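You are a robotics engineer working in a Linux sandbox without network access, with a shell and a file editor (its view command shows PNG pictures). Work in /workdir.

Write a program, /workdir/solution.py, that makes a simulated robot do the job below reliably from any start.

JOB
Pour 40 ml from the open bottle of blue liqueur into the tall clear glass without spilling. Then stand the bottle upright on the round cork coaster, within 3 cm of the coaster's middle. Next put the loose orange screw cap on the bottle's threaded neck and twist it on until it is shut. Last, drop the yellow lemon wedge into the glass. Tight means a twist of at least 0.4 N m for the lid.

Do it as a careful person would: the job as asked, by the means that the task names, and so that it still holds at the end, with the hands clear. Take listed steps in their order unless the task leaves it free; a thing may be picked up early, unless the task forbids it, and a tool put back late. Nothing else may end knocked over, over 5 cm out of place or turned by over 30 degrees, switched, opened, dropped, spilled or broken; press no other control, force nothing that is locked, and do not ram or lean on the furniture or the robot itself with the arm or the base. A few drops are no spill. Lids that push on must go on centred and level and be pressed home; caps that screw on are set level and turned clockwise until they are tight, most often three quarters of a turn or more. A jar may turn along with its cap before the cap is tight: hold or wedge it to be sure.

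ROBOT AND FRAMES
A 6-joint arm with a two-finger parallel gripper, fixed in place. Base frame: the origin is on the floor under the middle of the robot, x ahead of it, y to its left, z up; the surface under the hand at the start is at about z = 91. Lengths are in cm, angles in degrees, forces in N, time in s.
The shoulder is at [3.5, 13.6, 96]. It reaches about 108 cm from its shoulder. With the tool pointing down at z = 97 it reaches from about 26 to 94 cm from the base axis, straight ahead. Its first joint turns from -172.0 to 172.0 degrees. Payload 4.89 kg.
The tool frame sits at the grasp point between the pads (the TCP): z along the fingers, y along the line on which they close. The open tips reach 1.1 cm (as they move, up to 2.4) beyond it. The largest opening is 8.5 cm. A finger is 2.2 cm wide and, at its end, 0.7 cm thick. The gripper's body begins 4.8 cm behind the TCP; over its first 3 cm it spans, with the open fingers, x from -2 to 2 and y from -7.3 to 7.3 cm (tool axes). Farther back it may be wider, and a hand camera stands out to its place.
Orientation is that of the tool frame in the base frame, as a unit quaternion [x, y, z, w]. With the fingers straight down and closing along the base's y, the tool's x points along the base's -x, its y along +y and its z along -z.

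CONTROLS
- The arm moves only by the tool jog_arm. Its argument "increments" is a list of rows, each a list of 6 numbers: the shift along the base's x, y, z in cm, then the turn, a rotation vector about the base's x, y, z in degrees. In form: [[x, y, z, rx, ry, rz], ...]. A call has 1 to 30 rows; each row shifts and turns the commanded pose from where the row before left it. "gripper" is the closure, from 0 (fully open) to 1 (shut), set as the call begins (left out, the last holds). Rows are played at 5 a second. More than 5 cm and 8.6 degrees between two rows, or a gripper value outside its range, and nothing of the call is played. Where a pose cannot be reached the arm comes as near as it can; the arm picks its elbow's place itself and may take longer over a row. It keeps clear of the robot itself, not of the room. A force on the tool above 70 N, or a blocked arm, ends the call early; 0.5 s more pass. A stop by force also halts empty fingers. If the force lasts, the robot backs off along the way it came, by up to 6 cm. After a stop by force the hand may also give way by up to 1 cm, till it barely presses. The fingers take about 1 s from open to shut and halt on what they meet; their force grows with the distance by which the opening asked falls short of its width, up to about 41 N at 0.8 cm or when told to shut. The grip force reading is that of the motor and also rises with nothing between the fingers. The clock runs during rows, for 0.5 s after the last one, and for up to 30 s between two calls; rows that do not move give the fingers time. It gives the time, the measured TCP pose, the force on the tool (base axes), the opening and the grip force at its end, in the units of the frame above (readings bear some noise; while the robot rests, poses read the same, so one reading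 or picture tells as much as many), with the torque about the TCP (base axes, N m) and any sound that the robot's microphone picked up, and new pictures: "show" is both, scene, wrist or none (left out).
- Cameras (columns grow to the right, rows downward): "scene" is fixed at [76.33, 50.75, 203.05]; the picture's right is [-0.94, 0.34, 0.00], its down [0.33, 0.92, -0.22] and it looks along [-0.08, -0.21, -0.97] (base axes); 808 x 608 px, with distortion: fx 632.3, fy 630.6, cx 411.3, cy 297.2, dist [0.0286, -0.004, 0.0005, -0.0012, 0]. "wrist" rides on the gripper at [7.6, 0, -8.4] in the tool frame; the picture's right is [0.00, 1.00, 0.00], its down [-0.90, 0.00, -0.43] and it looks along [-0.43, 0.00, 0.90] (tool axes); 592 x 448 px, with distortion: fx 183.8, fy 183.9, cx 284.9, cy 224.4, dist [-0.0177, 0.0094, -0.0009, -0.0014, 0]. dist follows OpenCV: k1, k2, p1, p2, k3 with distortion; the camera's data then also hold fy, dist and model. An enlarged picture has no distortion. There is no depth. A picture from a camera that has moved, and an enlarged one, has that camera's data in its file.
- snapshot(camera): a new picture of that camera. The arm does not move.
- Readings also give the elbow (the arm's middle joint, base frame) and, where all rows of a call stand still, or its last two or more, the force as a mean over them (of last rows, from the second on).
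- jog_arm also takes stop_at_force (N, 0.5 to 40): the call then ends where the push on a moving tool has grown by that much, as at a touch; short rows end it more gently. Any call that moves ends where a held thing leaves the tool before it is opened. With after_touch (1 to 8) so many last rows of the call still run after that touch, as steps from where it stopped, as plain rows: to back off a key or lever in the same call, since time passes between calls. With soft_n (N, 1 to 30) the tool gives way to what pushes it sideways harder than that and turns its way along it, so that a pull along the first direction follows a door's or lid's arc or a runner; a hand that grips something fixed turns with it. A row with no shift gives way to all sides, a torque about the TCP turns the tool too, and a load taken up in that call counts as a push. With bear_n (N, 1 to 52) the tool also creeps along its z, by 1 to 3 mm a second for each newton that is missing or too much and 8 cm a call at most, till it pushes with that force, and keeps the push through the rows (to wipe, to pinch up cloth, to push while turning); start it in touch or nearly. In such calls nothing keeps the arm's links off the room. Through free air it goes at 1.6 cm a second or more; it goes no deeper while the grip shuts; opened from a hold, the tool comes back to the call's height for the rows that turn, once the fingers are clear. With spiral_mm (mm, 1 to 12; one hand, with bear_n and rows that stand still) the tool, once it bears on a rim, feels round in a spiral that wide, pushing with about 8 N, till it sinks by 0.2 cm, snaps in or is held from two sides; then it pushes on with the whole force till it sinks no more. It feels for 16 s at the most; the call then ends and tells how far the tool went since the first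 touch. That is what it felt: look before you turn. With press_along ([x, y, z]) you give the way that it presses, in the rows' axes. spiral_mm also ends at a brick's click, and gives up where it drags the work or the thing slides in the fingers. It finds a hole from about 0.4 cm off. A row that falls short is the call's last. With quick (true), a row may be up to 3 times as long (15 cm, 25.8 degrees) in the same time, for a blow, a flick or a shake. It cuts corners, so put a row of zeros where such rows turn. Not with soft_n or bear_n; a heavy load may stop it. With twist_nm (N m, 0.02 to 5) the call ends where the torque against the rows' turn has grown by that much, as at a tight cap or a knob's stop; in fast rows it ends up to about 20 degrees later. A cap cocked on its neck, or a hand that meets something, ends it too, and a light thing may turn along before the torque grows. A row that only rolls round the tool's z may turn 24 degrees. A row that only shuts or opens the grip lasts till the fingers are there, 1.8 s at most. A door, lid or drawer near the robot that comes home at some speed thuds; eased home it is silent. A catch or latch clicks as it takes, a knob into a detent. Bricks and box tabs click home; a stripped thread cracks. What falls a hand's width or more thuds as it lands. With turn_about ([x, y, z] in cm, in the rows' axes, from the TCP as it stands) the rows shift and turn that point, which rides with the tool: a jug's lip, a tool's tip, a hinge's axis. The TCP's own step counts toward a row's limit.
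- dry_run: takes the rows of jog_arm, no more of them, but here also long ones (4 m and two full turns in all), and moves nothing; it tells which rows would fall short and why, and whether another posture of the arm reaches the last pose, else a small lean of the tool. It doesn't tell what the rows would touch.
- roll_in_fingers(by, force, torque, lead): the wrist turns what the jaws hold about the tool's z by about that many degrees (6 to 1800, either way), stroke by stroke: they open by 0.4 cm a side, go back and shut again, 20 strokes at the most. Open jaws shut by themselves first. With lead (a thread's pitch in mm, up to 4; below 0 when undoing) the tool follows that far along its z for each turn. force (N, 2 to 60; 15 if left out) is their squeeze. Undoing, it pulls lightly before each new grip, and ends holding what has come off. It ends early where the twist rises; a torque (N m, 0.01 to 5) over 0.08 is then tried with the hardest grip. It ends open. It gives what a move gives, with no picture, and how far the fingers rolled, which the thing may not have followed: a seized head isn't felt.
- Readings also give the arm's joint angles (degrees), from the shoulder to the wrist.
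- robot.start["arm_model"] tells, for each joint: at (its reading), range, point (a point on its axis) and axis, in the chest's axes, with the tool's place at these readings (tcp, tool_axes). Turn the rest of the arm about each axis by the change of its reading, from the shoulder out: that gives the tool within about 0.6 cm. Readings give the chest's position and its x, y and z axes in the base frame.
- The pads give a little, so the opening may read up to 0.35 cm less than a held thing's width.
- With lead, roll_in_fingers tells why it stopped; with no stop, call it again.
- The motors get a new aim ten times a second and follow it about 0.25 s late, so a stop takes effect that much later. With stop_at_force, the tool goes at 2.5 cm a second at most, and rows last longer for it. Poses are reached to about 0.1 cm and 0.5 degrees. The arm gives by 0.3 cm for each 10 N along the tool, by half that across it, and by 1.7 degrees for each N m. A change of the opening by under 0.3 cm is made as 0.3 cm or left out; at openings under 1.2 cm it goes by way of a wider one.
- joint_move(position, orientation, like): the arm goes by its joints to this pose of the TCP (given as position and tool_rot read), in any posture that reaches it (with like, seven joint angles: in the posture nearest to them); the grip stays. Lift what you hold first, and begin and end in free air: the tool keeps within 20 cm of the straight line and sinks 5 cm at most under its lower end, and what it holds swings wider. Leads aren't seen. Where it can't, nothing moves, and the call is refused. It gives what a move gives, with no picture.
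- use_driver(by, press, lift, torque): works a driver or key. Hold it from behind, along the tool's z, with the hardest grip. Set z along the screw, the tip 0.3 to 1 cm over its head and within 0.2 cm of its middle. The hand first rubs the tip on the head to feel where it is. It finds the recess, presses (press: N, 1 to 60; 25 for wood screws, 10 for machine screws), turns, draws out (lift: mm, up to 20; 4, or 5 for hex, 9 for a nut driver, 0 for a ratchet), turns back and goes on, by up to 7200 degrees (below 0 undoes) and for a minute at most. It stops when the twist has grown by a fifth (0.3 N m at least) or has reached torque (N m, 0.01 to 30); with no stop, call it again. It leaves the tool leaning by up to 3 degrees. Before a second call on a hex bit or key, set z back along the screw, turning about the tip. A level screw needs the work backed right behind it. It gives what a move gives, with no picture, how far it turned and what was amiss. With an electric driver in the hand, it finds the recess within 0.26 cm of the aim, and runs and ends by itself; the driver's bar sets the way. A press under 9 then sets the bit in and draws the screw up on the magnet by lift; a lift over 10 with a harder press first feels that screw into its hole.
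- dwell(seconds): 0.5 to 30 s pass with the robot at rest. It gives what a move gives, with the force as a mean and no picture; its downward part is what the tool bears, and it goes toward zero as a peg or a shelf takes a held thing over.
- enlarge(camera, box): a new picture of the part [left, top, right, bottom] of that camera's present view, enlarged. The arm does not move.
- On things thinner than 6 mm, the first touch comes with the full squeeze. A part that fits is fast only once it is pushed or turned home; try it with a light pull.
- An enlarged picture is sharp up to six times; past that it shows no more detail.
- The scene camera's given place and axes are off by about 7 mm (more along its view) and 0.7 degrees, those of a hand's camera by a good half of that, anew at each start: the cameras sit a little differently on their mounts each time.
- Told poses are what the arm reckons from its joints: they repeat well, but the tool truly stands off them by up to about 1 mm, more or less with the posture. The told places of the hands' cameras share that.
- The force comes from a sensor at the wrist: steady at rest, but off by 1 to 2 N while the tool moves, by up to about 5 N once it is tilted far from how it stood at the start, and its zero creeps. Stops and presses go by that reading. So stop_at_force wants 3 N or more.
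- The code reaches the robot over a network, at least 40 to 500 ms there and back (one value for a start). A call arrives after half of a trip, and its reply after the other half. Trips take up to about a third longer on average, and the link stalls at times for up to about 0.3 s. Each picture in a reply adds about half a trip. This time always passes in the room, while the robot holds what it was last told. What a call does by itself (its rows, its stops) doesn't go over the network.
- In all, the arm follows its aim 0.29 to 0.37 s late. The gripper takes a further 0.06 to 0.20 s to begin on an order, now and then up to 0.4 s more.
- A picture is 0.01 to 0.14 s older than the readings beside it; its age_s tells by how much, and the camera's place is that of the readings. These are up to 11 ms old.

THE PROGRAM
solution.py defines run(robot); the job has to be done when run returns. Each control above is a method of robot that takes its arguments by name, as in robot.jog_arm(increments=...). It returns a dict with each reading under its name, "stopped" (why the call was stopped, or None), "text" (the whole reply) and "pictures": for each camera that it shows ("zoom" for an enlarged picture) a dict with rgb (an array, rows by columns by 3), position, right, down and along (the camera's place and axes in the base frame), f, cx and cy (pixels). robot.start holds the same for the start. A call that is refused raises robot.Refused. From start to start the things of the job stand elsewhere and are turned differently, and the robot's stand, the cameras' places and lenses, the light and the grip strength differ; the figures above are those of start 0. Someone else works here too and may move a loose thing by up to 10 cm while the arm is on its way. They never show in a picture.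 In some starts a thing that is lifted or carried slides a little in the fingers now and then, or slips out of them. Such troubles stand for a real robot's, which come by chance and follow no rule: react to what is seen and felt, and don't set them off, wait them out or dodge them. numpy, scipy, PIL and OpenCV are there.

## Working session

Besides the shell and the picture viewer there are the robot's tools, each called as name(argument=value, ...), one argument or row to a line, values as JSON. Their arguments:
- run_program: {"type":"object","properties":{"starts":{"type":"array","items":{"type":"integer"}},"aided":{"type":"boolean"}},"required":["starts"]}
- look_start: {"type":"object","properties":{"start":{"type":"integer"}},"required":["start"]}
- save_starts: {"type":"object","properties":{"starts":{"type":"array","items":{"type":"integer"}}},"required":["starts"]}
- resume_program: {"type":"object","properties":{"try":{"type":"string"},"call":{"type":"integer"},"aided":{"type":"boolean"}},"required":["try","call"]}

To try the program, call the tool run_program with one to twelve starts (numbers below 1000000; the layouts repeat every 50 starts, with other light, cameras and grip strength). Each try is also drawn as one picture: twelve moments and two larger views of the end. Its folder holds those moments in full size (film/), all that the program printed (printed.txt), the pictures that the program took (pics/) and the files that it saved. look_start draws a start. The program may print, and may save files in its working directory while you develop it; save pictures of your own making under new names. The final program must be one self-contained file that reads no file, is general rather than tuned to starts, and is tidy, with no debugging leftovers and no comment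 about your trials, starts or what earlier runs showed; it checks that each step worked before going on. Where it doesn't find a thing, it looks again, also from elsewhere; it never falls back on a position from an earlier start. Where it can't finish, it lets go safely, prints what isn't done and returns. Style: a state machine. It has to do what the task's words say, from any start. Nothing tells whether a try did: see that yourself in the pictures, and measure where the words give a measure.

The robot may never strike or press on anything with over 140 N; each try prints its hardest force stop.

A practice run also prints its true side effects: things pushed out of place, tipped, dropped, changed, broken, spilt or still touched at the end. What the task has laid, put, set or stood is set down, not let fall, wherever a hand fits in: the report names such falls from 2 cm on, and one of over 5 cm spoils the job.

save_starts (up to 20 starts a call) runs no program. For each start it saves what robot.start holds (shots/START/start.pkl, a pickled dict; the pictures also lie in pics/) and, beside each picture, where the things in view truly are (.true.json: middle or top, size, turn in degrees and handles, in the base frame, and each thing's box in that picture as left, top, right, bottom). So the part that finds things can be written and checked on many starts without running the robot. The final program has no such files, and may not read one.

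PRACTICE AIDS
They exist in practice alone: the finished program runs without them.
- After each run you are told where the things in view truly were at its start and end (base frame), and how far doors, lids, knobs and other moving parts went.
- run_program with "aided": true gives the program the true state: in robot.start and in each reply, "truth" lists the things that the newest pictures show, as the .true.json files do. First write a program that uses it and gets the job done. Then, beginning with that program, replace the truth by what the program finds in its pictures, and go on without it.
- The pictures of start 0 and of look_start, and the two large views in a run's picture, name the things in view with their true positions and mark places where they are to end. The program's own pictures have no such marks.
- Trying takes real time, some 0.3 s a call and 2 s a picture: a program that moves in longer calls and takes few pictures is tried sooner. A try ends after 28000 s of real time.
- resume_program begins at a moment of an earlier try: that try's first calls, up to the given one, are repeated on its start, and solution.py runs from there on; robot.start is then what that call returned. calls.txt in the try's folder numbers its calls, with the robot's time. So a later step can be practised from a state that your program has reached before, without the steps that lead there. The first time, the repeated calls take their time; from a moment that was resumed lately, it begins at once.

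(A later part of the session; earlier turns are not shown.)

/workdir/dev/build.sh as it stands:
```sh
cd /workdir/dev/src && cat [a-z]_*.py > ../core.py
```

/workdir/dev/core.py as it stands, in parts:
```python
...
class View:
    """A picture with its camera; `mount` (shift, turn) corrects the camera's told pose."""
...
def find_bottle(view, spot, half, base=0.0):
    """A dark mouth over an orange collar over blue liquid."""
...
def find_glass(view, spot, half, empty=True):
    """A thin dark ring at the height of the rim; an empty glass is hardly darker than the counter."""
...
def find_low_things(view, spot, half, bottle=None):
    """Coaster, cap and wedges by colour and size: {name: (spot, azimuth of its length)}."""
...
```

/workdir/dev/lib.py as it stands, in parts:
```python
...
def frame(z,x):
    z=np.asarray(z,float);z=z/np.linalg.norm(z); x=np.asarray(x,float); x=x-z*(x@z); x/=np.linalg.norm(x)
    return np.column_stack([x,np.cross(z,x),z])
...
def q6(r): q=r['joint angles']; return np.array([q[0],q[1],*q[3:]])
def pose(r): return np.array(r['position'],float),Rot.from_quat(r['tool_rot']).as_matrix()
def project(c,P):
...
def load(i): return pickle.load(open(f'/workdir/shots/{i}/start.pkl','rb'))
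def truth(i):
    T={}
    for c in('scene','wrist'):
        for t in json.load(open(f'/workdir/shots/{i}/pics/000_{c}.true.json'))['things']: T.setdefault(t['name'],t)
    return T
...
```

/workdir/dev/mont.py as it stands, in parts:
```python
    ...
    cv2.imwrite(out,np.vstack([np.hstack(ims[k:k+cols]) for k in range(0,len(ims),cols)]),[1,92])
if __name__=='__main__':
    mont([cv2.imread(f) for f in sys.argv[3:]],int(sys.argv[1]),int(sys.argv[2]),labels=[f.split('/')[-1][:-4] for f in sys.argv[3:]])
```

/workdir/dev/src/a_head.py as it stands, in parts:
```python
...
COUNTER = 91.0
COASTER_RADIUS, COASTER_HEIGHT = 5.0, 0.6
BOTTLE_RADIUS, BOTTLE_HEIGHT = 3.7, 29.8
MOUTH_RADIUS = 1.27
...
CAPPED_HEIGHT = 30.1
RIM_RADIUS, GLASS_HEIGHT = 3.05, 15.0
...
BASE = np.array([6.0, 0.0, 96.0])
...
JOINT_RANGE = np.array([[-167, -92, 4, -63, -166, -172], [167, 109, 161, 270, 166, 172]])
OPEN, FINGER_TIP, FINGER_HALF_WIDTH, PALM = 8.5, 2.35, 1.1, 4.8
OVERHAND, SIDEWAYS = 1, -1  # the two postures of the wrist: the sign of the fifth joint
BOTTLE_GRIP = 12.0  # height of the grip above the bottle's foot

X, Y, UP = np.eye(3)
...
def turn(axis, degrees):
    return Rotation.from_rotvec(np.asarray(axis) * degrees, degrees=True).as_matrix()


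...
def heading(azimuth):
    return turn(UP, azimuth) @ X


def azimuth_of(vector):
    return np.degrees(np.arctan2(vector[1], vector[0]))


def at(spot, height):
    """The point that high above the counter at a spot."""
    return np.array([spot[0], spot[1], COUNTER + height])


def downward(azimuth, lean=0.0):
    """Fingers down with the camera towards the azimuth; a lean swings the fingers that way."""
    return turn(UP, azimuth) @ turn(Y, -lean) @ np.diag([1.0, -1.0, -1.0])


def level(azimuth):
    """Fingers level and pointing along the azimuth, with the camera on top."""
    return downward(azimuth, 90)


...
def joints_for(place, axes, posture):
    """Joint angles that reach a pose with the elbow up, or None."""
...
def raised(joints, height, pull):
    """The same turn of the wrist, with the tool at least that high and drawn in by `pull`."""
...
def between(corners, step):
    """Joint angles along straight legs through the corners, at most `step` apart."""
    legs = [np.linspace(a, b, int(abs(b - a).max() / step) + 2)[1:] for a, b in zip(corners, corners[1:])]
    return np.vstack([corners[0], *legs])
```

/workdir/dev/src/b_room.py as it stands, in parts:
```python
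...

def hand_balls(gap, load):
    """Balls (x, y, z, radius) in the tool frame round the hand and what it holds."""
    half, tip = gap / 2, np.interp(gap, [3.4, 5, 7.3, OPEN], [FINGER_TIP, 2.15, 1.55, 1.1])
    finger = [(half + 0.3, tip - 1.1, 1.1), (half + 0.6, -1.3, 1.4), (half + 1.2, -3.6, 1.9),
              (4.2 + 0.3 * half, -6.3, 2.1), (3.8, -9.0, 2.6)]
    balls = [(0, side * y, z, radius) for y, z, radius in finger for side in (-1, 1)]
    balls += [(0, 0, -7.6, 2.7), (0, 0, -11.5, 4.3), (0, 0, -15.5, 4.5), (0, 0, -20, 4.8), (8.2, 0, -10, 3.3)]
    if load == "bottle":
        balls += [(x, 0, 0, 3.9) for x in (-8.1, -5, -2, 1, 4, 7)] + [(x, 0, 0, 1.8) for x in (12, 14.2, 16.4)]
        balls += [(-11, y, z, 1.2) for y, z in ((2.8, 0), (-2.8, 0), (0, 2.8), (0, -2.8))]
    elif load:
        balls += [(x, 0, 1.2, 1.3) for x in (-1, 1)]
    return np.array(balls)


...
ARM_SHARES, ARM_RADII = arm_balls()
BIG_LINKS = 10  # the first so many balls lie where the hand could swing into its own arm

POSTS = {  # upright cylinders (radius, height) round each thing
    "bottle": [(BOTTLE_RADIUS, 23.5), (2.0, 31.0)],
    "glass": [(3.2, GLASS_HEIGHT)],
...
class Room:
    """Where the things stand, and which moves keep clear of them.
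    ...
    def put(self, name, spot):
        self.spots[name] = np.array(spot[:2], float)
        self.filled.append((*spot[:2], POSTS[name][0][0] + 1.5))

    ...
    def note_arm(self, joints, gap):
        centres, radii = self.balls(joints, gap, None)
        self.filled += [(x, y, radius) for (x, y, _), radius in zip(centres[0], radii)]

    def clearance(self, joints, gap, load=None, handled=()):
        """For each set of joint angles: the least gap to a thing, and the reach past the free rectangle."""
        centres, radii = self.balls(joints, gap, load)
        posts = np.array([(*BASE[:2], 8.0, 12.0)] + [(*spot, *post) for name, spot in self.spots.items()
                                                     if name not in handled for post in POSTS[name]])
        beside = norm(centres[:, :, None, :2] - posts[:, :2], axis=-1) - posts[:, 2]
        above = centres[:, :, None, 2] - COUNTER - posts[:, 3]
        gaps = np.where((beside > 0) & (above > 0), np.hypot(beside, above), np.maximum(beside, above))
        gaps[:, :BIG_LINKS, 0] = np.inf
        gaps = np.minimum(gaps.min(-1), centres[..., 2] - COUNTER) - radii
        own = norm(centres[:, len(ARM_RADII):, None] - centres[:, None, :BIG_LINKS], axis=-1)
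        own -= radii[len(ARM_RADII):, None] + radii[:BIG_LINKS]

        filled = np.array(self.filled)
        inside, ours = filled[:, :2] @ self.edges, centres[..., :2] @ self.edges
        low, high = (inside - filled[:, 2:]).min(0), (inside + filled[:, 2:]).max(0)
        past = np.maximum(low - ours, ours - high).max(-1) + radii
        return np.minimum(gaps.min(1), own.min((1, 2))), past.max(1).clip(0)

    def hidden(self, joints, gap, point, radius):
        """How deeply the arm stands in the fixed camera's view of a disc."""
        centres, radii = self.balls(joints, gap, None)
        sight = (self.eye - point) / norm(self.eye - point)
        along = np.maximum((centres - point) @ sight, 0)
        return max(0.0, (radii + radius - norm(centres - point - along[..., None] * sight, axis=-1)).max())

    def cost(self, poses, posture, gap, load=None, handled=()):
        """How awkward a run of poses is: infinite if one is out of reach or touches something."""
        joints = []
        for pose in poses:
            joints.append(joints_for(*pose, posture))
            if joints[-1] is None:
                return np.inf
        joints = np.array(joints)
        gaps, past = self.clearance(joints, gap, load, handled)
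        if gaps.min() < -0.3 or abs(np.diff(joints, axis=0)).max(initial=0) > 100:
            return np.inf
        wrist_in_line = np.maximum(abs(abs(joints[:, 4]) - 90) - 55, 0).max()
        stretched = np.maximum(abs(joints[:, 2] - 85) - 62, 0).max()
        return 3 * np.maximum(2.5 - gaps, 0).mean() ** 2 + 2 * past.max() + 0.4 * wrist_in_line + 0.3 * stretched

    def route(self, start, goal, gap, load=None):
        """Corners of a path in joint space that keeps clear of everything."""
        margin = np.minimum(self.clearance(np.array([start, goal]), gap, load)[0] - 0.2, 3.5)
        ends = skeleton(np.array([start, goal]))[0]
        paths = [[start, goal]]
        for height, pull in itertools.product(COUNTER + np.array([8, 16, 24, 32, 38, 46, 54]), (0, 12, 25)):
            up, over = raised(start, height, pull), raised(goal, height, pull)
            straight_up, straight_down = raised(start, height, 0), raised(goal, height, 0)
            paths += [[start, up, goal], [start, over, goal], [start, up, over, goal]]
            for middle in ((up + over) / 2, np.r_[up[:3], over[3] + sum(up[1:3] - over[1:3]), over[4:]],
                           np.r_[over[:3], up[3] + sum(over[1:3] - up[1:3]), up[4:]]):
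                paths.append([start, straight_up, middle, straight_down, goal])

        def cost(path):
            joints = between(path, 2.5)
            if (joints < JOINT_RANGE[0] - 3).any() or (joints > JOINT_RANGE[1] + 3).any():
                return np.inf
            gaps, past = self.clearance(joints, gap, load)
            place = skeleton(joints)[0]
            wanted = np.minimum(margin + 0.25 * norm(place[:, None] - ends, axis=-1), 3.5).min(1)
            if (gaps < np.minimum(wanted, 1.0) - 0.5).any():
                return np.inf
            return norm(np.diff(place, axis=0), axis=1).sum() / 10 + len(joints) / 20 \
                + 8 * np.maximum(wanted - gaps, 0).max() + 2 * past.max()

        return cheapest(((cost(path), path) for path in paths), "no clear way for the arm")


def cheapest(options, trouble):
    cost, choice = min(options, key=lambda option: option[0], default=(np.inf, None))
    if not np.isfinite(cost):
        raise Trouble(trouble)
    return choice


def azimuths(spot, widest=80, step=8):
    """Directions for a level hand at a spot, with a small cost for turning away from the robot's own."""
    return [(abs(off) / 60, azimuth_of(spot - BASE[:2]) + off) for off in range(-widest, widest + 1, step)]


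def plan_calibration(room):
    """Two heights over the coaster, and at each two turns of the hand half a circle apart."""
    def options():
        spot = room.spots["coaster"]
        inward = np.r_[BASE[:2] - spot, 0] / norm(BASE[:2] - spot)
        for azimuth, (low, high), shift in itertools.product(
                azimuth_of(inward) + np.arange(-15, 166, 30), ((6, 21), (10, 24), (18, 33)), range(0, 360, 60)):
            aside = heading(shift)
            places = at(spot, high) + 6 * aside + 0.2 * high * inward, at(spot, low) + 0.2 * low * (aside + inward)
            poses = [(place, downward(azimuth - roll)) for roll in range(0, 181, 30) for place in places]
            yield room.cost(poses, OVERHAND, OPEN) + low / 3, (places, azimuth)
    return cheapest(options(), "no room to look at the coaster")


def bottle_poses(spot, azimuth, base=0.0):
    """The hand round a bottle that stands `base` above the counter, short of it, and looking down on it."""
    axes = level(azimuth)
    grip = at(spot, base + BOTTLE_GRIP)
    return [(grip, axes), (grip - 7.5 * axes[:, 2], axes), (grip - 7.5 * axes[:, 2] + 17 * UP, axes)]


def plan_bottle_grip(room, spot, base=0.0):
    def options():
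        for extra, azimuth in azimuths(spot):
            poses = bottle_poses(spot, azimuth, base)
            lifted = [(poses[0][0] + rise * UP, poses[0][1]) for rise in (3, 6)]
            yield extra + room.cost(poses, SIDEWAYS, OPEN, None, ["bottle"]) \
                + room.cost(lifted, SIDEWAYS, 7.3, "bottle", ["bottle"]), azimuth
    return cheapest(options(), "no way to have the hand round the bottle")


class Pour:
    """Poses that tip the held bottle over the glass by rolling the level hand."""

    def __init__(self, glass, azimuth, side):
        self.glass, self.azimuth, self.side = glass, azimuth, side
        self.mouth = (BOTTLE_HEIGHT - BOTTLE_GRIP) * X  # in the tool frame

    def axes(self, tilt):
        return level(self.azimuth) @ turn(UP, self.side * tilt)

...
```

View /workdir/dev/m.jpg

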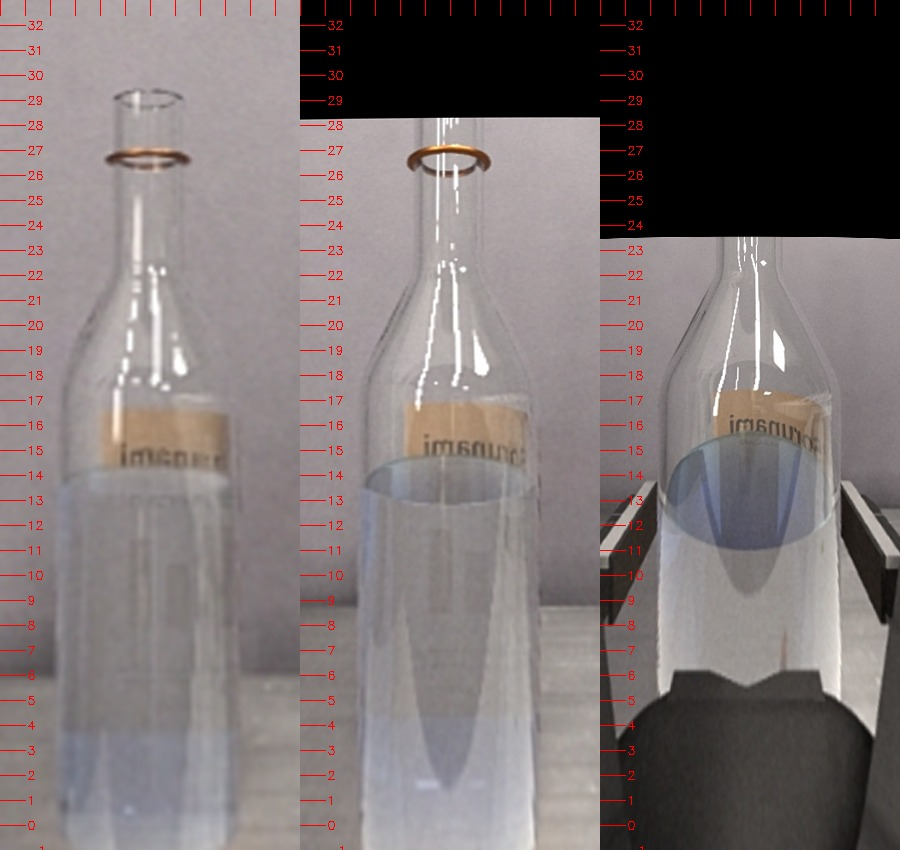

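```bash
cd /workdir; cat > dev/t10.py <<'E'
import sys,time,pickle; sys.path.insert(0,'/workdir/dev')
from lib import load,truth; from core import *
np.set_printoptions(precision=1,suppress=True,linewidth=200)
L=pickle.load(open('dev/low.pkl','rb'))
N={'bottle':'blue curacao bottle','glass':'tall glass','coaster':'coaster','lemon':'lemon wedge'}
for i in range(0,100,2):
    v=View(load(i)['pictures']['wrist'],np.zeros(6)); T=truth(i)
    tr={k:np.array(T[n]['centre'][:2]) for k,n in N.items()}
    for k in('cap','lime'): tr[k]=L[i].get(k,L[(i+50)%100].get(k))
    out=[]
    for k,p in tr.items():
        if k=='bottle': f=find_bottle(v,p+1,5)
        elif k=='glass': f=find_glass(v,p+1,5)
        else: f=find_low_things(v,p+1,12,tr['bottle']).get(k,[None])[0]
        out.append('%s %s'%(k[:3],'-' if f is None else f-p))
    print(i,*out)
E
python dev/t10.py
```

```text
0 bot - gla - coa - lem - cap [-0.3  0.4] lim [-1.5 -0. ]
2 bot [-0.3  0.4] gla [-0.8  0.8] coa [-0.8  0.1] lem [-0.8  1. ] cap [0.  0.8] lim [-0.9  0.6]
4 bot [-0.5 -0.3] gla - coa [-1.8 -0.8] lem - cap [-0.6 -1. ] lim -
6 bot [0.1 0.1] gla [ 0.  -0.1] coa [-0.5 -0.3] lem [-1.4  0. ] cap [-0.1 -0.1] lim -
8 bot [-0.1 -0.4] gla - coa [-0.5 -0.8] lem [-1.8  0.1] cap [-0.5  0. ] lim [-1.3 -0.2]
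10 bot [0.1 0.4] gla - coa - lem [-0.6 -0.6] cap [ 0.2 -0.1] lim [-0.1 -0.1]
12 bot - gla - coa [-0.3  0. ] lem - cap - lim [ 0.1 -0.4]
14 bot [-0.3 -0.7] gla - coa [-0.7 -0.6] lem [-1.  -0.7] cap [-0.2  0.1] lim [-1.1 -0.8]
16 bot [ 0.1 -0.7] gla - coa [-0.2 -0.5] lem - cap [ 0.  -0.2] lim -
18 bot - gla [-0.1 -0.3] coa [ 0.3 -0.9] lem [-1.5 -0.4] cap [ 0.  -0.2] lim [-0.6 -0.9]
20 bot - gla - coa - lem - cap [-0.7 -1.1] lim [-2.9 -1.4]
22 bot [-0.4 -0.8] gla - coa [-1.6 -0.7] lem - cap [-0.9  0.2] lim [-1.8 -0.4]
24 bot - gla - coa [-0.6 -0.1] lem - cap [0.  0.6] lim -
26 bot - gla - coa [-0.9 -0.2] lem - cap [-0.6 -0.2] lim [-2.   0.4]
28 bot [-0.3 -0.2] gla - coa [-1.4 -0.4] lem - cap - lim -
30 bot - gla - coa [-0.4  0.6] lem - cap [0.4 0.7] lim -
32 bot [-0.7 -0.3] gla - coa [-1.4 -0.3] lem - cap [-1.  -0.5] lim [-1.8 -0.7]
34 bot - gla - coa [-0.5 -0.9] lem [-1.5 -0.6] cap [-0.6  0.2] lim [-1.9 -0.5]
36 bot [-0.5 -0.9] gla [-0.3 -0.4] coa [-0.3 -1.3] lem - cap [-0.1  0.2] lim [-1.1 -0.1]
38 bot - gla - coa [-0.3 -0.8] lem - cap [ 0.4 -1.4] lim -
40 bot [-0.3 -2.5] gla - coa [-0.4 -1.6] lem - cap [ 0.2 -0.7] lim [-0.8 -0.6]
42 bot - gla - coa [-0.9 -0.9] lem [-2.  -0.5] cap [-0.4 -0.1] lim [-1.6 -0.4]
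44 bot - gla - coa [-0.9 -0.8] lem [-1.5 -0.3] cap [-0.1 -0.7] lim [-1.4 -1. ]
46 bot [ 0.1 -0.4] gla - coa [-0.6 -0. ] lem - cap [ 0. -0.] lim -
48 bot - gla - coa [-0.9 -0.5] lem [-1.6 -0.3] cap [-0.4 -0.9] lim -
50 bot - gla - coa - lem - cap [0.  0.1] lim [-1.4 -0.4]
52 bot - gla - coa [-0.3 -0.5] lem [-0.2 -0.2] cap [-0.3 -0.4] lim -
54 bot [-0.8 -0.5] gla - coa - lem - cap [-0.7 -0.2] lim [-1.6 -0.1]
56 bot - gla - coa [-0.7 -0.7] lem [-1.3 -0.3] cap [-0.5  0. ] lim [-0.8 -0.7]
58 bot [ 0.8 -0.3] gla - coa [ 0.1 -0.1] lem - cap [ 0.7 -0.5] lim -
60 bot [-0.4 -0.8] gla [-0.6 -0. ] coa - lem [-1.2 -0.6] cap [-0.8 -0. ] lim [-1.7 -0.8]
62 bot - gla - coa - lem - cap [-0.3 -0.7] lim -
64 bot - gla - coa [ 0.1 -1.1] lem - cap [ 0.5 -0.7] lim [ 0.2 -1.2]
66 bot [-0.2 -0.3] gla - coa [-0.9  0.5] lem [-3.6  2.8] cap [-0.8  0.5] lim [-1.5  2.1]
68 bot - gla [-0.5  0.2] coa [-0.5 -0.4] lem - cap [0.  0.3] lim [-0.7  0.6]
70 bot - gla - coa [-0.4 -0.4] lem - cap [-0.  -0.7] lim -
72 bot [ 0.1 -0.7] gla - coa [-0.6 -1.2] lem - cap [-0.2 -0.7] lim -
74 bot - gla - coa [-0.5 -2.3] lem - cap [-0.8 -1.5] lim [-2.4 -2.1]
76 bot - gla - coa [-0.9 -1.1] lem - cap [-0.4 -0.6] lim [-1.5 -1.1]
78 bot [ 0.4 -0. ] gla - coa - lem - cap [-0.1 -0.1] lim -
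80 bot - gla - coa [-0.8 -0.7] lem - cap [-0.2 -0.3] lim [-1.3 -0.9]
82 bot - gla - coa [-1.3 -0.2] lem - cap [-0.8  0.3] lim [-1.3 -0.1]
84 bot - gla - coa [-1.2 -0.3] lem [-2.5  0.7] cap [-1.1  0.3] lim [-2.3 -0.2]
86 bot - gla [-0.2  0.6] coa [-0.6  0.3] lem - cap [-0.1  0.3] lim -
88 bot - gla - coa [-0.5 -0.4] lem - cap [ 0.4 -0.7] lim -
90 bot [-0.  -0.2] gla - coa [-0.5 -0.4] lem - cap [-0. -0.] lim -
92 bot - gla - coa [-1.  -1.1] lem - cap - lim -
94 bot - gla - coa [-1.2 -0.4] lem - cap - lim -
96 bot [-1.2  0.1] gla - coa [-2.3  0.5] lem - cap [-1.7  0.7] lim -
98 bot - gla - coa [-1.3 -0.3] lem [-1.8 -0.1] cap [-0.5 -0.1] lim -
```

```bash
cd /workdir; python - <<'E'
import re
s=open('dev/src/b_room.py').read()
head=s[:s.index('def plan_calibration')]
head=head.replace('''def hand_balls(gap, load):
    """Balls (x, y, z, radius) in the tool frame round the hand and what it holds."""''','''def hand_balls(gap, load):
    """Balls (x, y, z, radius) in the tool frame round the hand, with those of the load that it holds."""''')
head=head.replace('''    if load == "bottle":
        balls += [(x, 0, 0, 3.9) for x in (-8.1, -5, -2, 1, 4, 7)] + [(x, 0, 0, 1.8) for x in (12, 14.2, 16.4)]
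        balls += [(-11, y, z, 1.2) for y, z in ((2.8, 0), (-2.8, 0), (0, 2.8), (0, -2.8))]
    elif load:
        balls += [(x, 0, 1.2, 1.3) for x in (-1, 1)]
    return np.array(balls)
''','''    return np.array([*balls, *load])
''')
head=head.replace('''BIG_LINKS = 10  # the first so many balls lie where the hand could swing into its own arm
''','''BIG_LINKS = 10  # the first so many balls lie where the hand could swing into its own arm
SMALL_LOAD = ((-1, 0, 1.2, 1.3), (1, 0, 1.2, 1.3))
''')
head=head.replace('"bottle": [(BOTTLE_RADIUS, 23.5), (2.0, 31.0)]','"bottle": [(BOTTLE_RADIUS, 20.5), (2.7, 22.5), (1.9, 31.0)]')
head=head.replace('load=None','load=()').replace('self.balls(joints, gap, None)','self.balls(joints, gap, ())')
head=head.replace('''    def route(self, start''','''    def aside(self, joints, gap, load, point, radius):
        """Joint angles, not far from these, that leave the fixed camera's view of a disc free."""
        def options():
            for swing, height, pull in itertools.product(range(-60, 61, 10), (40, 50), (0, 15, 30, 45)):
                goal = raised(joints + swing * np.eye(6)[0], COUNTER + height, pull)
                if (goal > JOINT_RANGE[0]).all() and (goal < JOINT_RANGE[1]).all():
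                    gaps, past = self.clearance(goal, gap, load)
                    yield 5 * max(4 - gaps[0], 0) + 2 * past[0] + self.hidden(goal, gap, point, radius) \\
                        + norm(goal - joints) / 40, goal
        return cheapest(options(), "no place to stand aside")

    def route(self, start''')
tail='''def plan_calibration(room):
    """Two heights over the coaster, and at each two turns of the hand half a circle apart."""
    def options():
        spot = room.spots["coaster"]
        inward = np.r_[BASE[:2] - spot, 0] / norm(BASE[:2] - spot)
        for azimuth, (low, high), shift in itertools.product(
                azimuth_of(inward) + np.arange(-15, 166, 30), ((7, 21), (11, 24), (18, 33)), range(0, 360, 60)):
            aside = heading(shift)
            places = at(spot, high) + 6 * aside + 0.2 * high * inward, at(spot, low) + 0.2 * low * (aside + inward)
            poses = [(place, downward(azimuth - roll)) for roll in range(0, 181, 30) for place in places]
            yield room.cost(poses, OVERHAND, OPEN, margin=5) + low / 3, (places, azimuth)
    return cheapest(options(), "no room to look at the coaster")


class Grip:
    """How the hand holds the bottle: so high above its foot, with the fingers pitched down so far.

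    The bottle's own axes have their origin at the grip, x towards the mouth and y the same as the tool's.
    """

    def __init__(self, height, pitch):
        self.height, self.pitch = height, pitch

    def tool(self, axes):
        """The tool's axes for the given axes of the bottle."""
        return axes @ turn(Y, -self.pitch)

    def load(self):
        balls = [(x, 0, 0, 3.9) for x in (3.9, 7, 10, 13, 16, 18.5)] + [(x, 0, 0, 1.8) for x in (24, 26.2, 28.4)]
        balls += [(1, y, z, 1.2) for y, z in ((2.8, 0), (-2.8, 0), (0, 2.8), (0, -2.8))]
        return [(*turn(Y, self.pitch) @ (x - self.height, y, z), radius) for x, y, z, radius in balls]

    def pose(self, spot, azimuth, base, short=0.0):
        """The hand at a bottle whose foot is `base` above the counter, or so far short of it."""
        return at(spot, base + self.height) - short * heading(azimuth), self.tool(level(azimuth))

    def approach(self, spot, azimuth, base):
        """The poses from which the hand camera sees the collar, short of the bottle, and round it."""
        return [self.pose(spot, azimuth, base + 29 - self.height, 7.5), self.pose(spot, azimuth, base, 7.5),
                self.pose(spot, azimuth, base)]


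def plan_hold(room, spot, base, grips):
    """The grip and the azimuth for the hand round a bottle at a spot; the first grips are preferred."""
    def options():
        for (rank, grip), (extra, azimuth) in itertools.product(enumerate(grips), azimuths(spot)):
            lifted = [grip.pose(spot, azimuth, base + rise) for rise in (3, 6)]
            yield extra + 2.5 * rank + room.cost(grip.approach(spot, azimuth, base), SIDEWAYS, OPEN, (), ["bottle"]) \\
                + room.cost(lifted, SIDEWAYS, 7.3, grip.load(), ["bottle"]), (grip, azimuth)
    return cheapest(options(), "no way to have the hand round the bottle")


class Pour:
    """Poses that tip the held bottle sideways over the glass; it begins to run at about the tilt `flowing`."""

    def __init__(self, glass, grip, azimuth, side, flowing):
        self.glass, self.grip, self.azimuth, self.side, self.flowing = glass, grip, azimuth, side, flowing

    def axes(self, tilt):
        return level(self.azimuth) @ turn(UP, self.side * tilt)

    def pose(self, tilt, back=0.0):
        """The pose at a tilt, drawn so far back from the glass."""
        lip = (BOTTLE_HEIGHT - self.grip.height) * X + self.side * MOUTH_RADIUS * Y
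        target = at(self.glass, GLASS_HEIGHT + 2.0) - 0.6 * self.side * level(self.azimuth)[:, 1]
        place = target - self.axes(max(tilt, self.flowing)) @ lip - back * heading(self.azimuth)
        lowest = self.grip.height * np.cos(np.radians(tilt)) + BOTTLE_RADIUS * np.sin(np.radians(tilt))
        place[2] = max(place[2], COUNTER + lowest + 4.0)
        return place, self.grip.tool(self.axes(tilt))

    def gauging(self):
        """The pose from which the hand camera sees the glass from rim to foot."""
        return self.pose(self.flowing - 22, 16)


def plan_pour(room, grip, flowing):
    def options():
        glass = room.spots["glass"]
        for (extra, azimuth), side in itertools.product(azimuths(glass, 96), (1, -1)):
            pour = Pour(glass, grip, azimuth, side, flowing)
            poses = [pour.pose(0, 16), pour.pose(30, 16), pour.gauging(), pour.pose(flowing - 22, 8),
                     pour.pose(flowing - 22), pour.pose(flowing + 5)]
            cost = room.cost(poses, SIDEWAYS, 7.3, grip.load(), ["glass"])
            if np.isfinite(cost):
                joints = joints_for(*poses[4], SIDEWAYS)
                yield extra + cost + room.hidden(joints, 7.3, at(glass, GLASS_HEIGHT + 2), 4.0), pour
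    return cheapest(options(), "no way to tip the bottle over the glass")


def palm_pose(spot, azimuth, above=0.0):
    """The open hand with its palm on the cap of the bottle that stands on the coaster."""
    return at(spot, COASTER_HEIGHT + CAPPED_HEIGHT - PALM + above), downward(azimuth)


def plan_stand(room):
    """The coaster's middle, or as little nearer to the robot as lets the palm reach the cap."""
    middle = room.spots["coaster"]
    inward = (BASE[:2] - middle) / norm(BASE[:2] - middle)
    for shift in np.arange(0, 2.5, 0.2):
        spot = middle + shift * inward
        joints = joints_for(*palm_pose(spot, azimuth_of(inward), 0.5), OVERHAND)
        if joints is not None and joints[2] > 14:
            break
    return spot


def plan_screwing(room, lean):
    """For fingers that lean so on the cap: the cost, the azimuth to begin at and how far one stroke turns."""
    spot = room.spots["bottle"]
    grip = at(spot, COASTER_HEIGHT + BOTTLE_HEIGHT + 1.0)
    options = [(np.inf, 0, 0)]
    for azimuth in azimuth_of(BASE[:2] - spot) + np.arange(-40, 181, 10):
        cost = room.cost([(grip + 3.5 * UP, downward(azimuth, lean))], OVERHAND, 3.5, SMALL_LOAD, ["bottle"])
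        stroke = 0
        while stroke < 320 and np.isfinite(cost):
            poses = [(grip, downward(azimuth - angle, lean)) for angle in (stroke, stroke + 20)]
            if room.cost(poses, OVERHAND, 5.0, (), ["bottle"]) > cost + 12:
                break
            stroke += 20
        if stroke >= 60:
            options.append((cost + abs(lean) / 2 + (320 - stroke) / 25, azimuth, stroke))
    return min(options)


def pinch_poses(spot, axes, gap, floor):
    """A pose from which the hand camera sees a low thing, and the pinch with the pads' lowest corner at `floor`."""
    corner = FINGER_TIP * -axes[2, 2] + FINGER_HALF_WIDTH * abs(axes[2, 0]) + (gap / 2 + 0.7) * abs(axes[2, 1])
    place = at(spot, 0) - (FINGER_TIP - 0.9) * axes[:, 2]
    place[2] = COUNTER + floor + corner
    return [(place + 2.5 * UP - 3.5 * axes[:, 2], axes), (place, axes)]


def plan_cap_grip(room):
    """The posture, azimuth and lean of a grip on the cap with which it can also be screwed on."""
    def options():
        spot = room.spots["cap"]
        for lean in (0, -10, 10, -20, 20, -30, 30):
            screwing = plan_screwing(room, lean)[0]
            for off, posture in itertools.product(range(-160, 161, 20), (OVERHAND, SIDEWAYS)):
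                azimuth = azimuth_of(BASE[:2] - spot) + off
                poses = pinch_poses(spot, downward(azimuth, lean), 5.5, 0.5)
                yield screwing + room.cost(poses, posture, 5.5, (), ["cap"]) + abs(off) / 200 - posture, \\
                    (posture, azimuth, lean)
    return cheapest(options(), "no way to take the cap")


def plan_lemon_grip(room, lengthwise):
    """The posture, axes and opening for the wedge: across it if that can be reached, else from tip to tip."""
    def options():
        for posture, skew, back, lean, bank in itertools.product(
                (OVERHAND, SIDEWAYS), (0, -12, 12, 90), (0, 180), (0, -15, 15, -30, 30, -42, 42, -54, 54),
                (0, -8, 8, -16, 16)):
            axes, gap = downward(lengthwise + back + skew, lean) @ turn(X, bank), 7.0 if skew == 90 else 4.5
            poses = pinch_poses(room.spots["lemon"], axes, gap, 0.2)
            yield room.cost(poses, posture, gap, (), ["lemon"]) + abs(skew) / 3 + abs(lean) / 8 + abs(bank) / 2 \\
                - posture, (posture, axes, gap)
    return cheapest(options(), "no way to take the lemon wedge")


def plan_drop(room, middle, lengthwise):
    """A pose that holds the wedge over the glass, end down if it can; the wedge is given in the tool frame."""
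    def options():
        glass = room.spots["glass"]
        for posture, off, lean in itertools.product((OVERHAND, SIDEWAYS), range(-170, 181, 15), range(-80, 81, 10)):
            axes = downward(azimuth_of(glass - BASE[:2]) + off, lean)
            slope = np.degrees(np.arcsin(min(abs(axes[2] @ lengthwise), 1)))
            place = at(glass, GLASS_HEIGHT + 1.8 + slope / 90) - axes @ middle
            yield room.cost([(place, axes), (place + 5 * UP, axes)], posture, 4.5, SMALL_LOAD) \\
                + max(70 - slope, 0) / 5 + abs(lean) / 40 - posture, (posture, place, axes)
    return cheapest(options(), "no way to hold the wedge over the glass")


'''
head=head.replace('def cost(self, poses, posture, gap, load=(), handled=()):','def cost(self, poses, posture, gap, load=(), handled=(), margin=2.5):').replace('np.maximum(2.5 - gaps, 0).mean()','np.maximum(margin - gaps, 0).mean()')
open('dev/src/b_room.py','w').write(head+tail)
s=open('dev/src/a_head.py').read()
s=s.replace("BOTTLE_GRIP = 12.0  # height of the grip above the bottle's foot\n","BOTTLE_GRIPS = (12.0, 0), (16.3, 0), (16.3, 12), (16.3, 22)  # height above the foot, pitch of the fingers\n")
open('dev/src/a_head.py','w').write(s)
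E
sh dev/build.sh; cat > dev/t8.py <<'E'
import sys,time,pickle; sys.path.insert(0,'/workdir/dev')
import lib; from core import *
np.set_printoptions(precision=1,suppress=True,linewidth=200)
L=pickle.load(open('/workdir/dev/low.pkl','rb'))
def room_of(i):
    s=lib.load(i); T=lib.truth(i); r=Room(np.array(s['pictures']['scene']['position']))
    for n,m in (('bottle','blue curacao bottle'),('glass','tall glass'),('coaster','coaster'),('lemon','lemon wedge')): r.put(n,T[m]['centre'])
    for n in ('cap','lime'): r.put(n,L[i].get(n,L[(i+50)%100].get(n)))
    r.edges=turn(UP,L[i]['edge'])[:2,:2]; q=lib.q6(s); r.note_arm(q,OPEN)
    return r,q,T
if __name__=='__main__':
  for i in map(int,sys.argv[1:]) if sys.argv[1:] else range(50):
    r,q,T=room_of(i); out=[i]; t0=time.time()
    def rt(pose,posture,gap,load=()):
        global q
        g=joints_for(*pose,posture); path=r.route(q,g,gap,load); J=between(path,2.5); c,p=r.clearance(J,gap,load); q=g
        return '%.0f/%.0f'%(c.min(),p.max())
    try:
        places,az=plan_calibration(r); out+=['cal %.0f'%(places[1][2]-91),rt((places[0],downward(az)),1,OPEN)]; q=joints_for(places[0],downward(az-180),1)
        g=r.aside(q,OPEN,(),at(r.spots['coaster'],0),8); out+=['h%.0f'%r.hidden(g,OPEN,at(r.spots['coaster'],0),8)]; q=g
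        grip,az=plan_hold(r,r.spots['bottle'],0,[Grip(*g) for g in BOTTLE_GRIPS]); P=grip.approach(r.spots['bottle'],az,0)
        out+=['|B %g %g %.0f'%(grip.height,grip.pitch,az-azimuth_of(r.spots['bottle']-BASE[:2])),rt(P[0],-1,OPEN)]
        q=joints_for(*grip.pose(r.spots['bottle'],az,5),-1); del r.spots['bottle']
        pour=plan_pour(r,grip,84); out+=['|P %.0f %d h%.0f'%(pour.azimuth-azimuth_of(r.spots['glass']-BASE[:2]),pour.side,r.hidden(joints_for(*pour.pose(70),-1),7.3,at(pour.glass,17),4)),rt(pour.pose(0,16),-1,7.3,grip.load())]
        spot=plan_stand(r); _,az=plan_hold(r,spot,0.6,[grip]); P=grip.approach(spot,az,0.6)
        out+=['|S %.0f'%(az-azimuth_of(spot-BASE[:2])),rt(grip.pose(spot,az,4.6),-1,7.3,grip.load())]
        r.put('bottle',spot); q=joints_for(*P[0],-1)
        post,az,lean=plan_cap_grip(r); _,az2,stroke=plan_screwing(r,lean)
        out+=['|C %d %d %d'%(post,lean,stroke),rt(pinch_poses(r.spots['cap'],downward(az,lean),5.5,0.5)[0],post,5.5)]; del r.spots['cap']
        out+=[rt((at(spot,35),downward(az2,lean)),1,3.5,SMALL_LOAD)]
        post,axes,gap=plan_lemon_grip(r,T['lemon wedge']['yaw']); 
        out+=['|L %d %g %.0f'%(post,gap,np.degrees(np.arccos(min(1,-axes[2,2])))),rt(pinch_poses(r.spots['lemon'],axes,gap,0.2)[0],post,gap)]; del r.spots['lemon']
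        lw=heading(T['lemon wedge']['yaw'])@axes
        post,place,ax=plan_drop(r,np.array([0,0,1.5]),lw); out+=['|D %d %.0f'%(post,np.degrees(np.arcsin(abs(ax[2]@lw)))),rt((place+5*UP,ax),post,3,SMALL_LOAD)]
    except Trouble as t: out+=['TROUBLE',t]
    print(*out,'t%.0f'%(time.time()-t0),flush=True)
E
(python dev/t8.py $(seq 0 24) > /tmp/a.txt 2>&1 &  python dev/t8.py $(seq 25 49) > /tmp/b.txt 2>&1; wait); cat /tmp/a.txt /tmp/b.txt
```

```text
0 cal 7 6/0 h0 |B 12 0 0 4/0 |P 0 -1 h0 4/0 |S 0 4/0 |C 1 0 320 3/0 2/0 |L 1 4.5 43 2/0 |D 1 80 2/0 t3
1 cal 7 6/0 h0 |B 12 0 0 4/0 |P 0 1 h0 4/0 |S 0 4/0 |C 1 0 320 3/0 1/0 |L 1 4.5 15 2/0 |D 1 75 4/0 t4
2 cal 7 7/0 h0 |B 12 0 0 4/0 |P 8 1 h0 4/0 |S 0 4/0 |C 1 0 320 3/0 1/0 |L 1 4.5 0 2/0 |D 1 70 4/0 t3
3 cal 7 7/0 h0 |B 12 0 0 4/0 |P 0 -1 h0 4/0 |S -8 4/0 |C 1 0 320 3/0 1/0 |L 1 4.5 0 2/0 |D 1 70 2/0 t4
4 cal 11 5/0 h0 |B 12 0 -24 4/0 |P -24 -1 h0 4/0 |S 0 4/0 |C 1 -10 160 4/0 1/0 |L 1 4.5 0 2/0 |D 1 70 4/0 t3
5 cal 7 6/0 h0 |B 12 0 8 4/1 |P -8 1 h0 4/0 |S 0 4/0 |C 1 0 320 4/1 1/1 |L 1 4.5 0 2/0 |D 1 70 4/0 t3
6 cal 7 7/0 h0 |B 12 0 0 5/0 |P 0 -1 h0 2/0 |S -8 2/0 |C 1 0 320 3/0 1/0 |L 1 4.5 0 2/0 |D 1 70 4/0 t4
7 cal 7 5/0 h0 |B 12 0 -24 4/0 |P 32 1 h0 3/0 |S 0 4/0 |C 1 -10 160 4/0 1/0 |L 1 7 54 3/0 TROUBLE no way to hold the wedge over the glass t2
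8 cal 18 7/0 h0 |B 12 0 -40 6/0 |P -8 -1 h0 4/0 |S 0 4/0 |C 1 0 320 4/0 2/0 |L 1 4.5 15 2/0 |D 1 75 4/0 t3
9 cal 7 4/0 h0 |B 12 0 0 5/0 |P 0 -1 h0 3/0 |S 0 3/0 |C 1 -10 160 3/0 1/0 |L 1 4.5 15 2/0 |D 1 65 3/0 t2
10 cal 7 7/0 h0 |B 12 0 -16 4/0 |P 24 1 h0 2/0 |S 0 2/0 |C 1 0 320 4/0 1/0 |L 1 4.5 0 2/2 |D 1 70 3/2 t3
11 cal 7 7/0 h0 |B 12 0 0 3/0 |P 0 -1 h0 2/0 |S -24 2/0 |C 1 0 320 4/0 2/0 |L 1 4.5 0 2/0 |D 1 70 4/0 t3
12 cal 7 7/0 h0 |B 12 0 0 5/0 |P 0 1 h0 4/0 |S -32 4/0 |C 1 10 320 3/0 1/0 |L 1 4.5 15 2/0 |D 1 75 2/0 t3
13 cal 7 7/0 h0 |B 12 0 -24 6/1 |P 0 -1 h0 4/0 |S 0 4/0 |C 1 0 320 4/0 1/0 |L 1 4.5 0 2/0 |D 1 70 3/2 t3
14 cal 7 6/0 h0 |B 12 0 0 4/0 |P 0 -1 h0 2/0 |S 0 2/0 |C 1 0 320 4/0 2/0 |L 1 4.5 0 2/0 |D 1 70 4/0 t3
15 cal 7 7/0 h0 |B 12 0 8 4/0 |P 24 1 h0 4/0 |S -16 4/0 |C 1 -10 320 3/0 1/0 |L 1 4.5 0 2/1 |D 1 70 2/1 t4
16 cal 7 6/0 h0 |B 16.3 12 72 5/0 |P 0 -1 h0 4/0 |S -32 4/0 |C 1 0 320 2/0 1/0 |L 1 4.5 0 2/3 |D 1 70 3/3 t4
17 cal 11 6/0 h0 |B 12 0 0 3/0 |P 0 -1 h0 2/0 |S 0 2/0 |C 1 -20 120 3/0 1/0 |L 1 4.5 0 2/0 |D 1 70 4/0 t3
18 cal 7 6/0 h0 |B 12 0 -16 4/0 |P -8 1 h0 4/4 |S -32 4/4 |C 1 0 320 4/10 1/0 |L 1 4.5 15 2/2 |D 1 75 4/2 t4
19 cal 7 7/0 h0 |B 12 0 0 4/0 |P 0 1 h0 4/0 |S -32 4/0 |C 1 -10 320 3/0 1/0 |L 1 4.5 0 2/0 |D 1 70 4/0 t4
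20 cal 7 5/0 h0 |B 16.3 22 -8 5/0 |P -8 1 h0 1/0 |S 0 4/0 |C 1 -10 160 4/0 1/0 |L 1 4.5 15 2/0 |D 1 75 4/0 t3
21 cal 7 6/0 h0 |B 12 0 8 4/0 |P 0 -1 h0 3/0 |S 0 3/0 |C 1 0 320 4/0 1/0 |L 1 4.5 15 2/0 |D 1 75 4/0 t4
22 cal 7 6/0 h0 |B 12 0 -24 4/0 |P 24 1 h0 4/0 |S 0 4/0 |C 1 -20 100 4/0 1/0 |L 1 4.5 22 2/0 |D 1 72 3/0 t2
23 cal 7 7/0 h0 |B 12 0 0 5/0 |P 0 -1 h0 2/0 |S -32 2/0 |C 1 10 320 4/0 1/0 |L 1 4.5 15 2/0 |D 1 75 3/0 t4
24 cal 7 6/0 h0 |B 12 0 0 4/1 |P 0 -1 h0 4/0 |S 0 4/0 |C 1 0 320 4/0 1/0 |L 1 4.5 15 2/0 |D 1 75 4/0 t3
25 cal 7 7/0 h0 |B 12 0 0 4/0 |P -16 -1 h0 4/0 |S -32 3/0 |C 1 0 320 4/0 1/0 |L 1 4.5 15 2/0 |D 1 75 5/0 t4
26 cal 7 7/0 h0 |B 12 0 0 5/0 |P 0 -1 h0 4/0 |S -24 4/0 |C 1 -10 320 3/0 1/0 |L 1 4.5 15 2/0 |D 1 75 3/0 t4
27 cal 7 7/0 h0 |B 12 0 0 4/0 |P -40 -1 h0 2/0 |S 0 2/0 |C 1 0 320 4/0 2/0 |L 1 4.5 0 2/0 |D 1 70 4/0 t3
28 cal 7 4/0 h0 |B 12 0 0 4/0 |P -8 -1 h0 4/0 |S 0 4/0 |C 1 -20 120 4/0 1/0 |L 1 4.5 15 2/2 |D 1 75 3/2 t2
29 cal 7 7/0 h0 |B 12 0 -8 4/0 |P -16 -1 h0 4/0 |S 0 4/0 |C 1 0 320 3/0 1/0 |L 1 4.5 30 2/0 |D 1 70 2/0 t3
30 cal 7 7/0 h0 |B 12 0 0 4/0 |P 0 1 h0 4/0 |S 0 4/0 |C 1 0 320 4/0 1/0 |L 1 4.5 8 1/1 |D 1 70 2/0 t3
31 cal 7 7/0 h0 |B 12 0 0 4/0 |P 24 1 h0 4/0 |S -32 4/0 |C 1 0 320 3/0 1/0 |L 1 4.5 43 2/3 |D 1 71 2/3 t4
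32 cal 7 7/0 h0 |B 12 0 0 6/0 |P 0 1 h0 4/0 |S 0 4/0 |C 1 0 320 4/0 1/0 |L 1 4.5 0 2/0 |D 1 70 3/0 t3
33 cal 18 7/0 h0 |B 12 0 -32 5/6 |P 0 1 h0 4/0 |S -40 2/0 |C 1 0 320 4/0 1/0 |L 1 4.5 15 2/0 |D 1 75 6/0 t4
34 cal 7 7/0 h0 |B 12 0 0 4/0 |P -16 -1 h0 4/0 |S -16 4/0 |C 1 0 320 4/0 1/0 |L 1 4.5 0 2/0 |D 1 70 4/0 t3
35 cal 7 6/0 h0 |B 12 0 0 4/0 |P 0 -1 h0 4/0 |S 0 4/0 |C 1 0 320 4/0 1/0 |L 1 4.5 0 2/0 |D 1 70 4/0 t3
36 cal 7 7/0 h0 |B 12 0 0 4/0 |P 0 1 h0 4/0 |S -16 4/0 |C 1 0 320 4/0 1/0 |L 1 4.5 0 2/0 |D 1 70 4/0 t3
37 cal 7 7/0 h0 |B 12 0 0 4/0 |P 0 -1 h0 4/0 |S -16 4/0 |C 1 0 320 3/0 1/0 |L 1 4.5 15 2/0 |D 1 75 4/0 t4
38 cal 7 7/0 h0 |B 12 0 0 3/0 |P 0 -1 h0 4/0 |S -16 4/0 |C 1 0 320 4/0 1/0 |L 1 4.5 0 2/3 |D 1 70 3/3 t4
39 cal 7 6/0 h0 |B 12 0 0 5/1 |P -8 -1 h0 4/0 |S 0 4/0 |C 1 0 320 4/1 1/1 |L 1 4.5 0 2/0 |D 1 70 4/0 t3
40 cal 11 7/0 h0 |B 12 0 -8 5/0 |P -24 -1 h0 3/0 |S 0 3/0 |C 1 0 320 3/0 1/0 |L 1 4.5 0 2/0 |D 1 70 4/0 t3
41 cal 7 7/0 h0 |B 12 0 0 4/0 |P -24 -1 h0 2/0 |S -40 2/0 |C 1 0 320 4/1 1/0 |L 1 4.5 15 2/0 |D 1 75 4/0 t4
42 cal 7 7/0 h0 |B 12 0 0 4/0 |P -24 -1 h0 4/0 |S -32 4/0 |C 1 -10 320 2/0 1/0 |L 1 4.5 15 2/0 |D 1 75 4/0 t4
43 cal 7 6/0 h0 |B 12 0 0 4/1 |P 16 1 h0 4/0 |S 0 4/0 |C 1 0 320 4/0 2/0 |L 1 4.5 0 2/3 |D 1 70 4/3 t4
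44 cal 7 7/0 h0 |B 12 0 0 4/0 |P 0 1 h0 4/0 |S -24 4/0 |C 1 -10 320 1/0 1/0 |L 1 4.5 0 2/0 |D 1 70 4/0 t4
45 cal 7 7/0 h0 |B 12 0 0 4/0 |P 0 -1 h0 4/0 |S -40 4/0 |C 1 0 320 4/2 1/0 |L 1 4.5 0 2/0 |D 1 60 2/0 t4
46 cal 7 7/0 h0 |B 12 0 -24 6/2 |P -40 -1 h0 3/0 |S 0 3/0 |C 1 0 320 3/0 2/0 |L 1 4.5 0 2/0 |D 1 70 4/0 t4
47 cal 7 7/0 h0 |B 12 0 0 4/0 |P 0 1 h0 4/0 |S 0 4/0 |C 1 0 320 4/0 1/0 |L 1 4.5 30 2/0 |D 1 70 4/0 t4
48 cal 7 6/0 h0 |B 12 0 0 5/0 |P 32 1 h0 4/0 |S 0 4/0 |C 1 -20 120 4/0 1/0 |L 1 4.5 0 2/0 |D 1 70 4/0 t3
49 cal 7 5/0 h0 |B 12 0 0 4/0 |P 0 -1 h0 4/0 |S 0 4/0 |C 1 -10 120 3/0 1/0 |L 1 4.5 0 2/3 |D 1 70 4/3 t3
```

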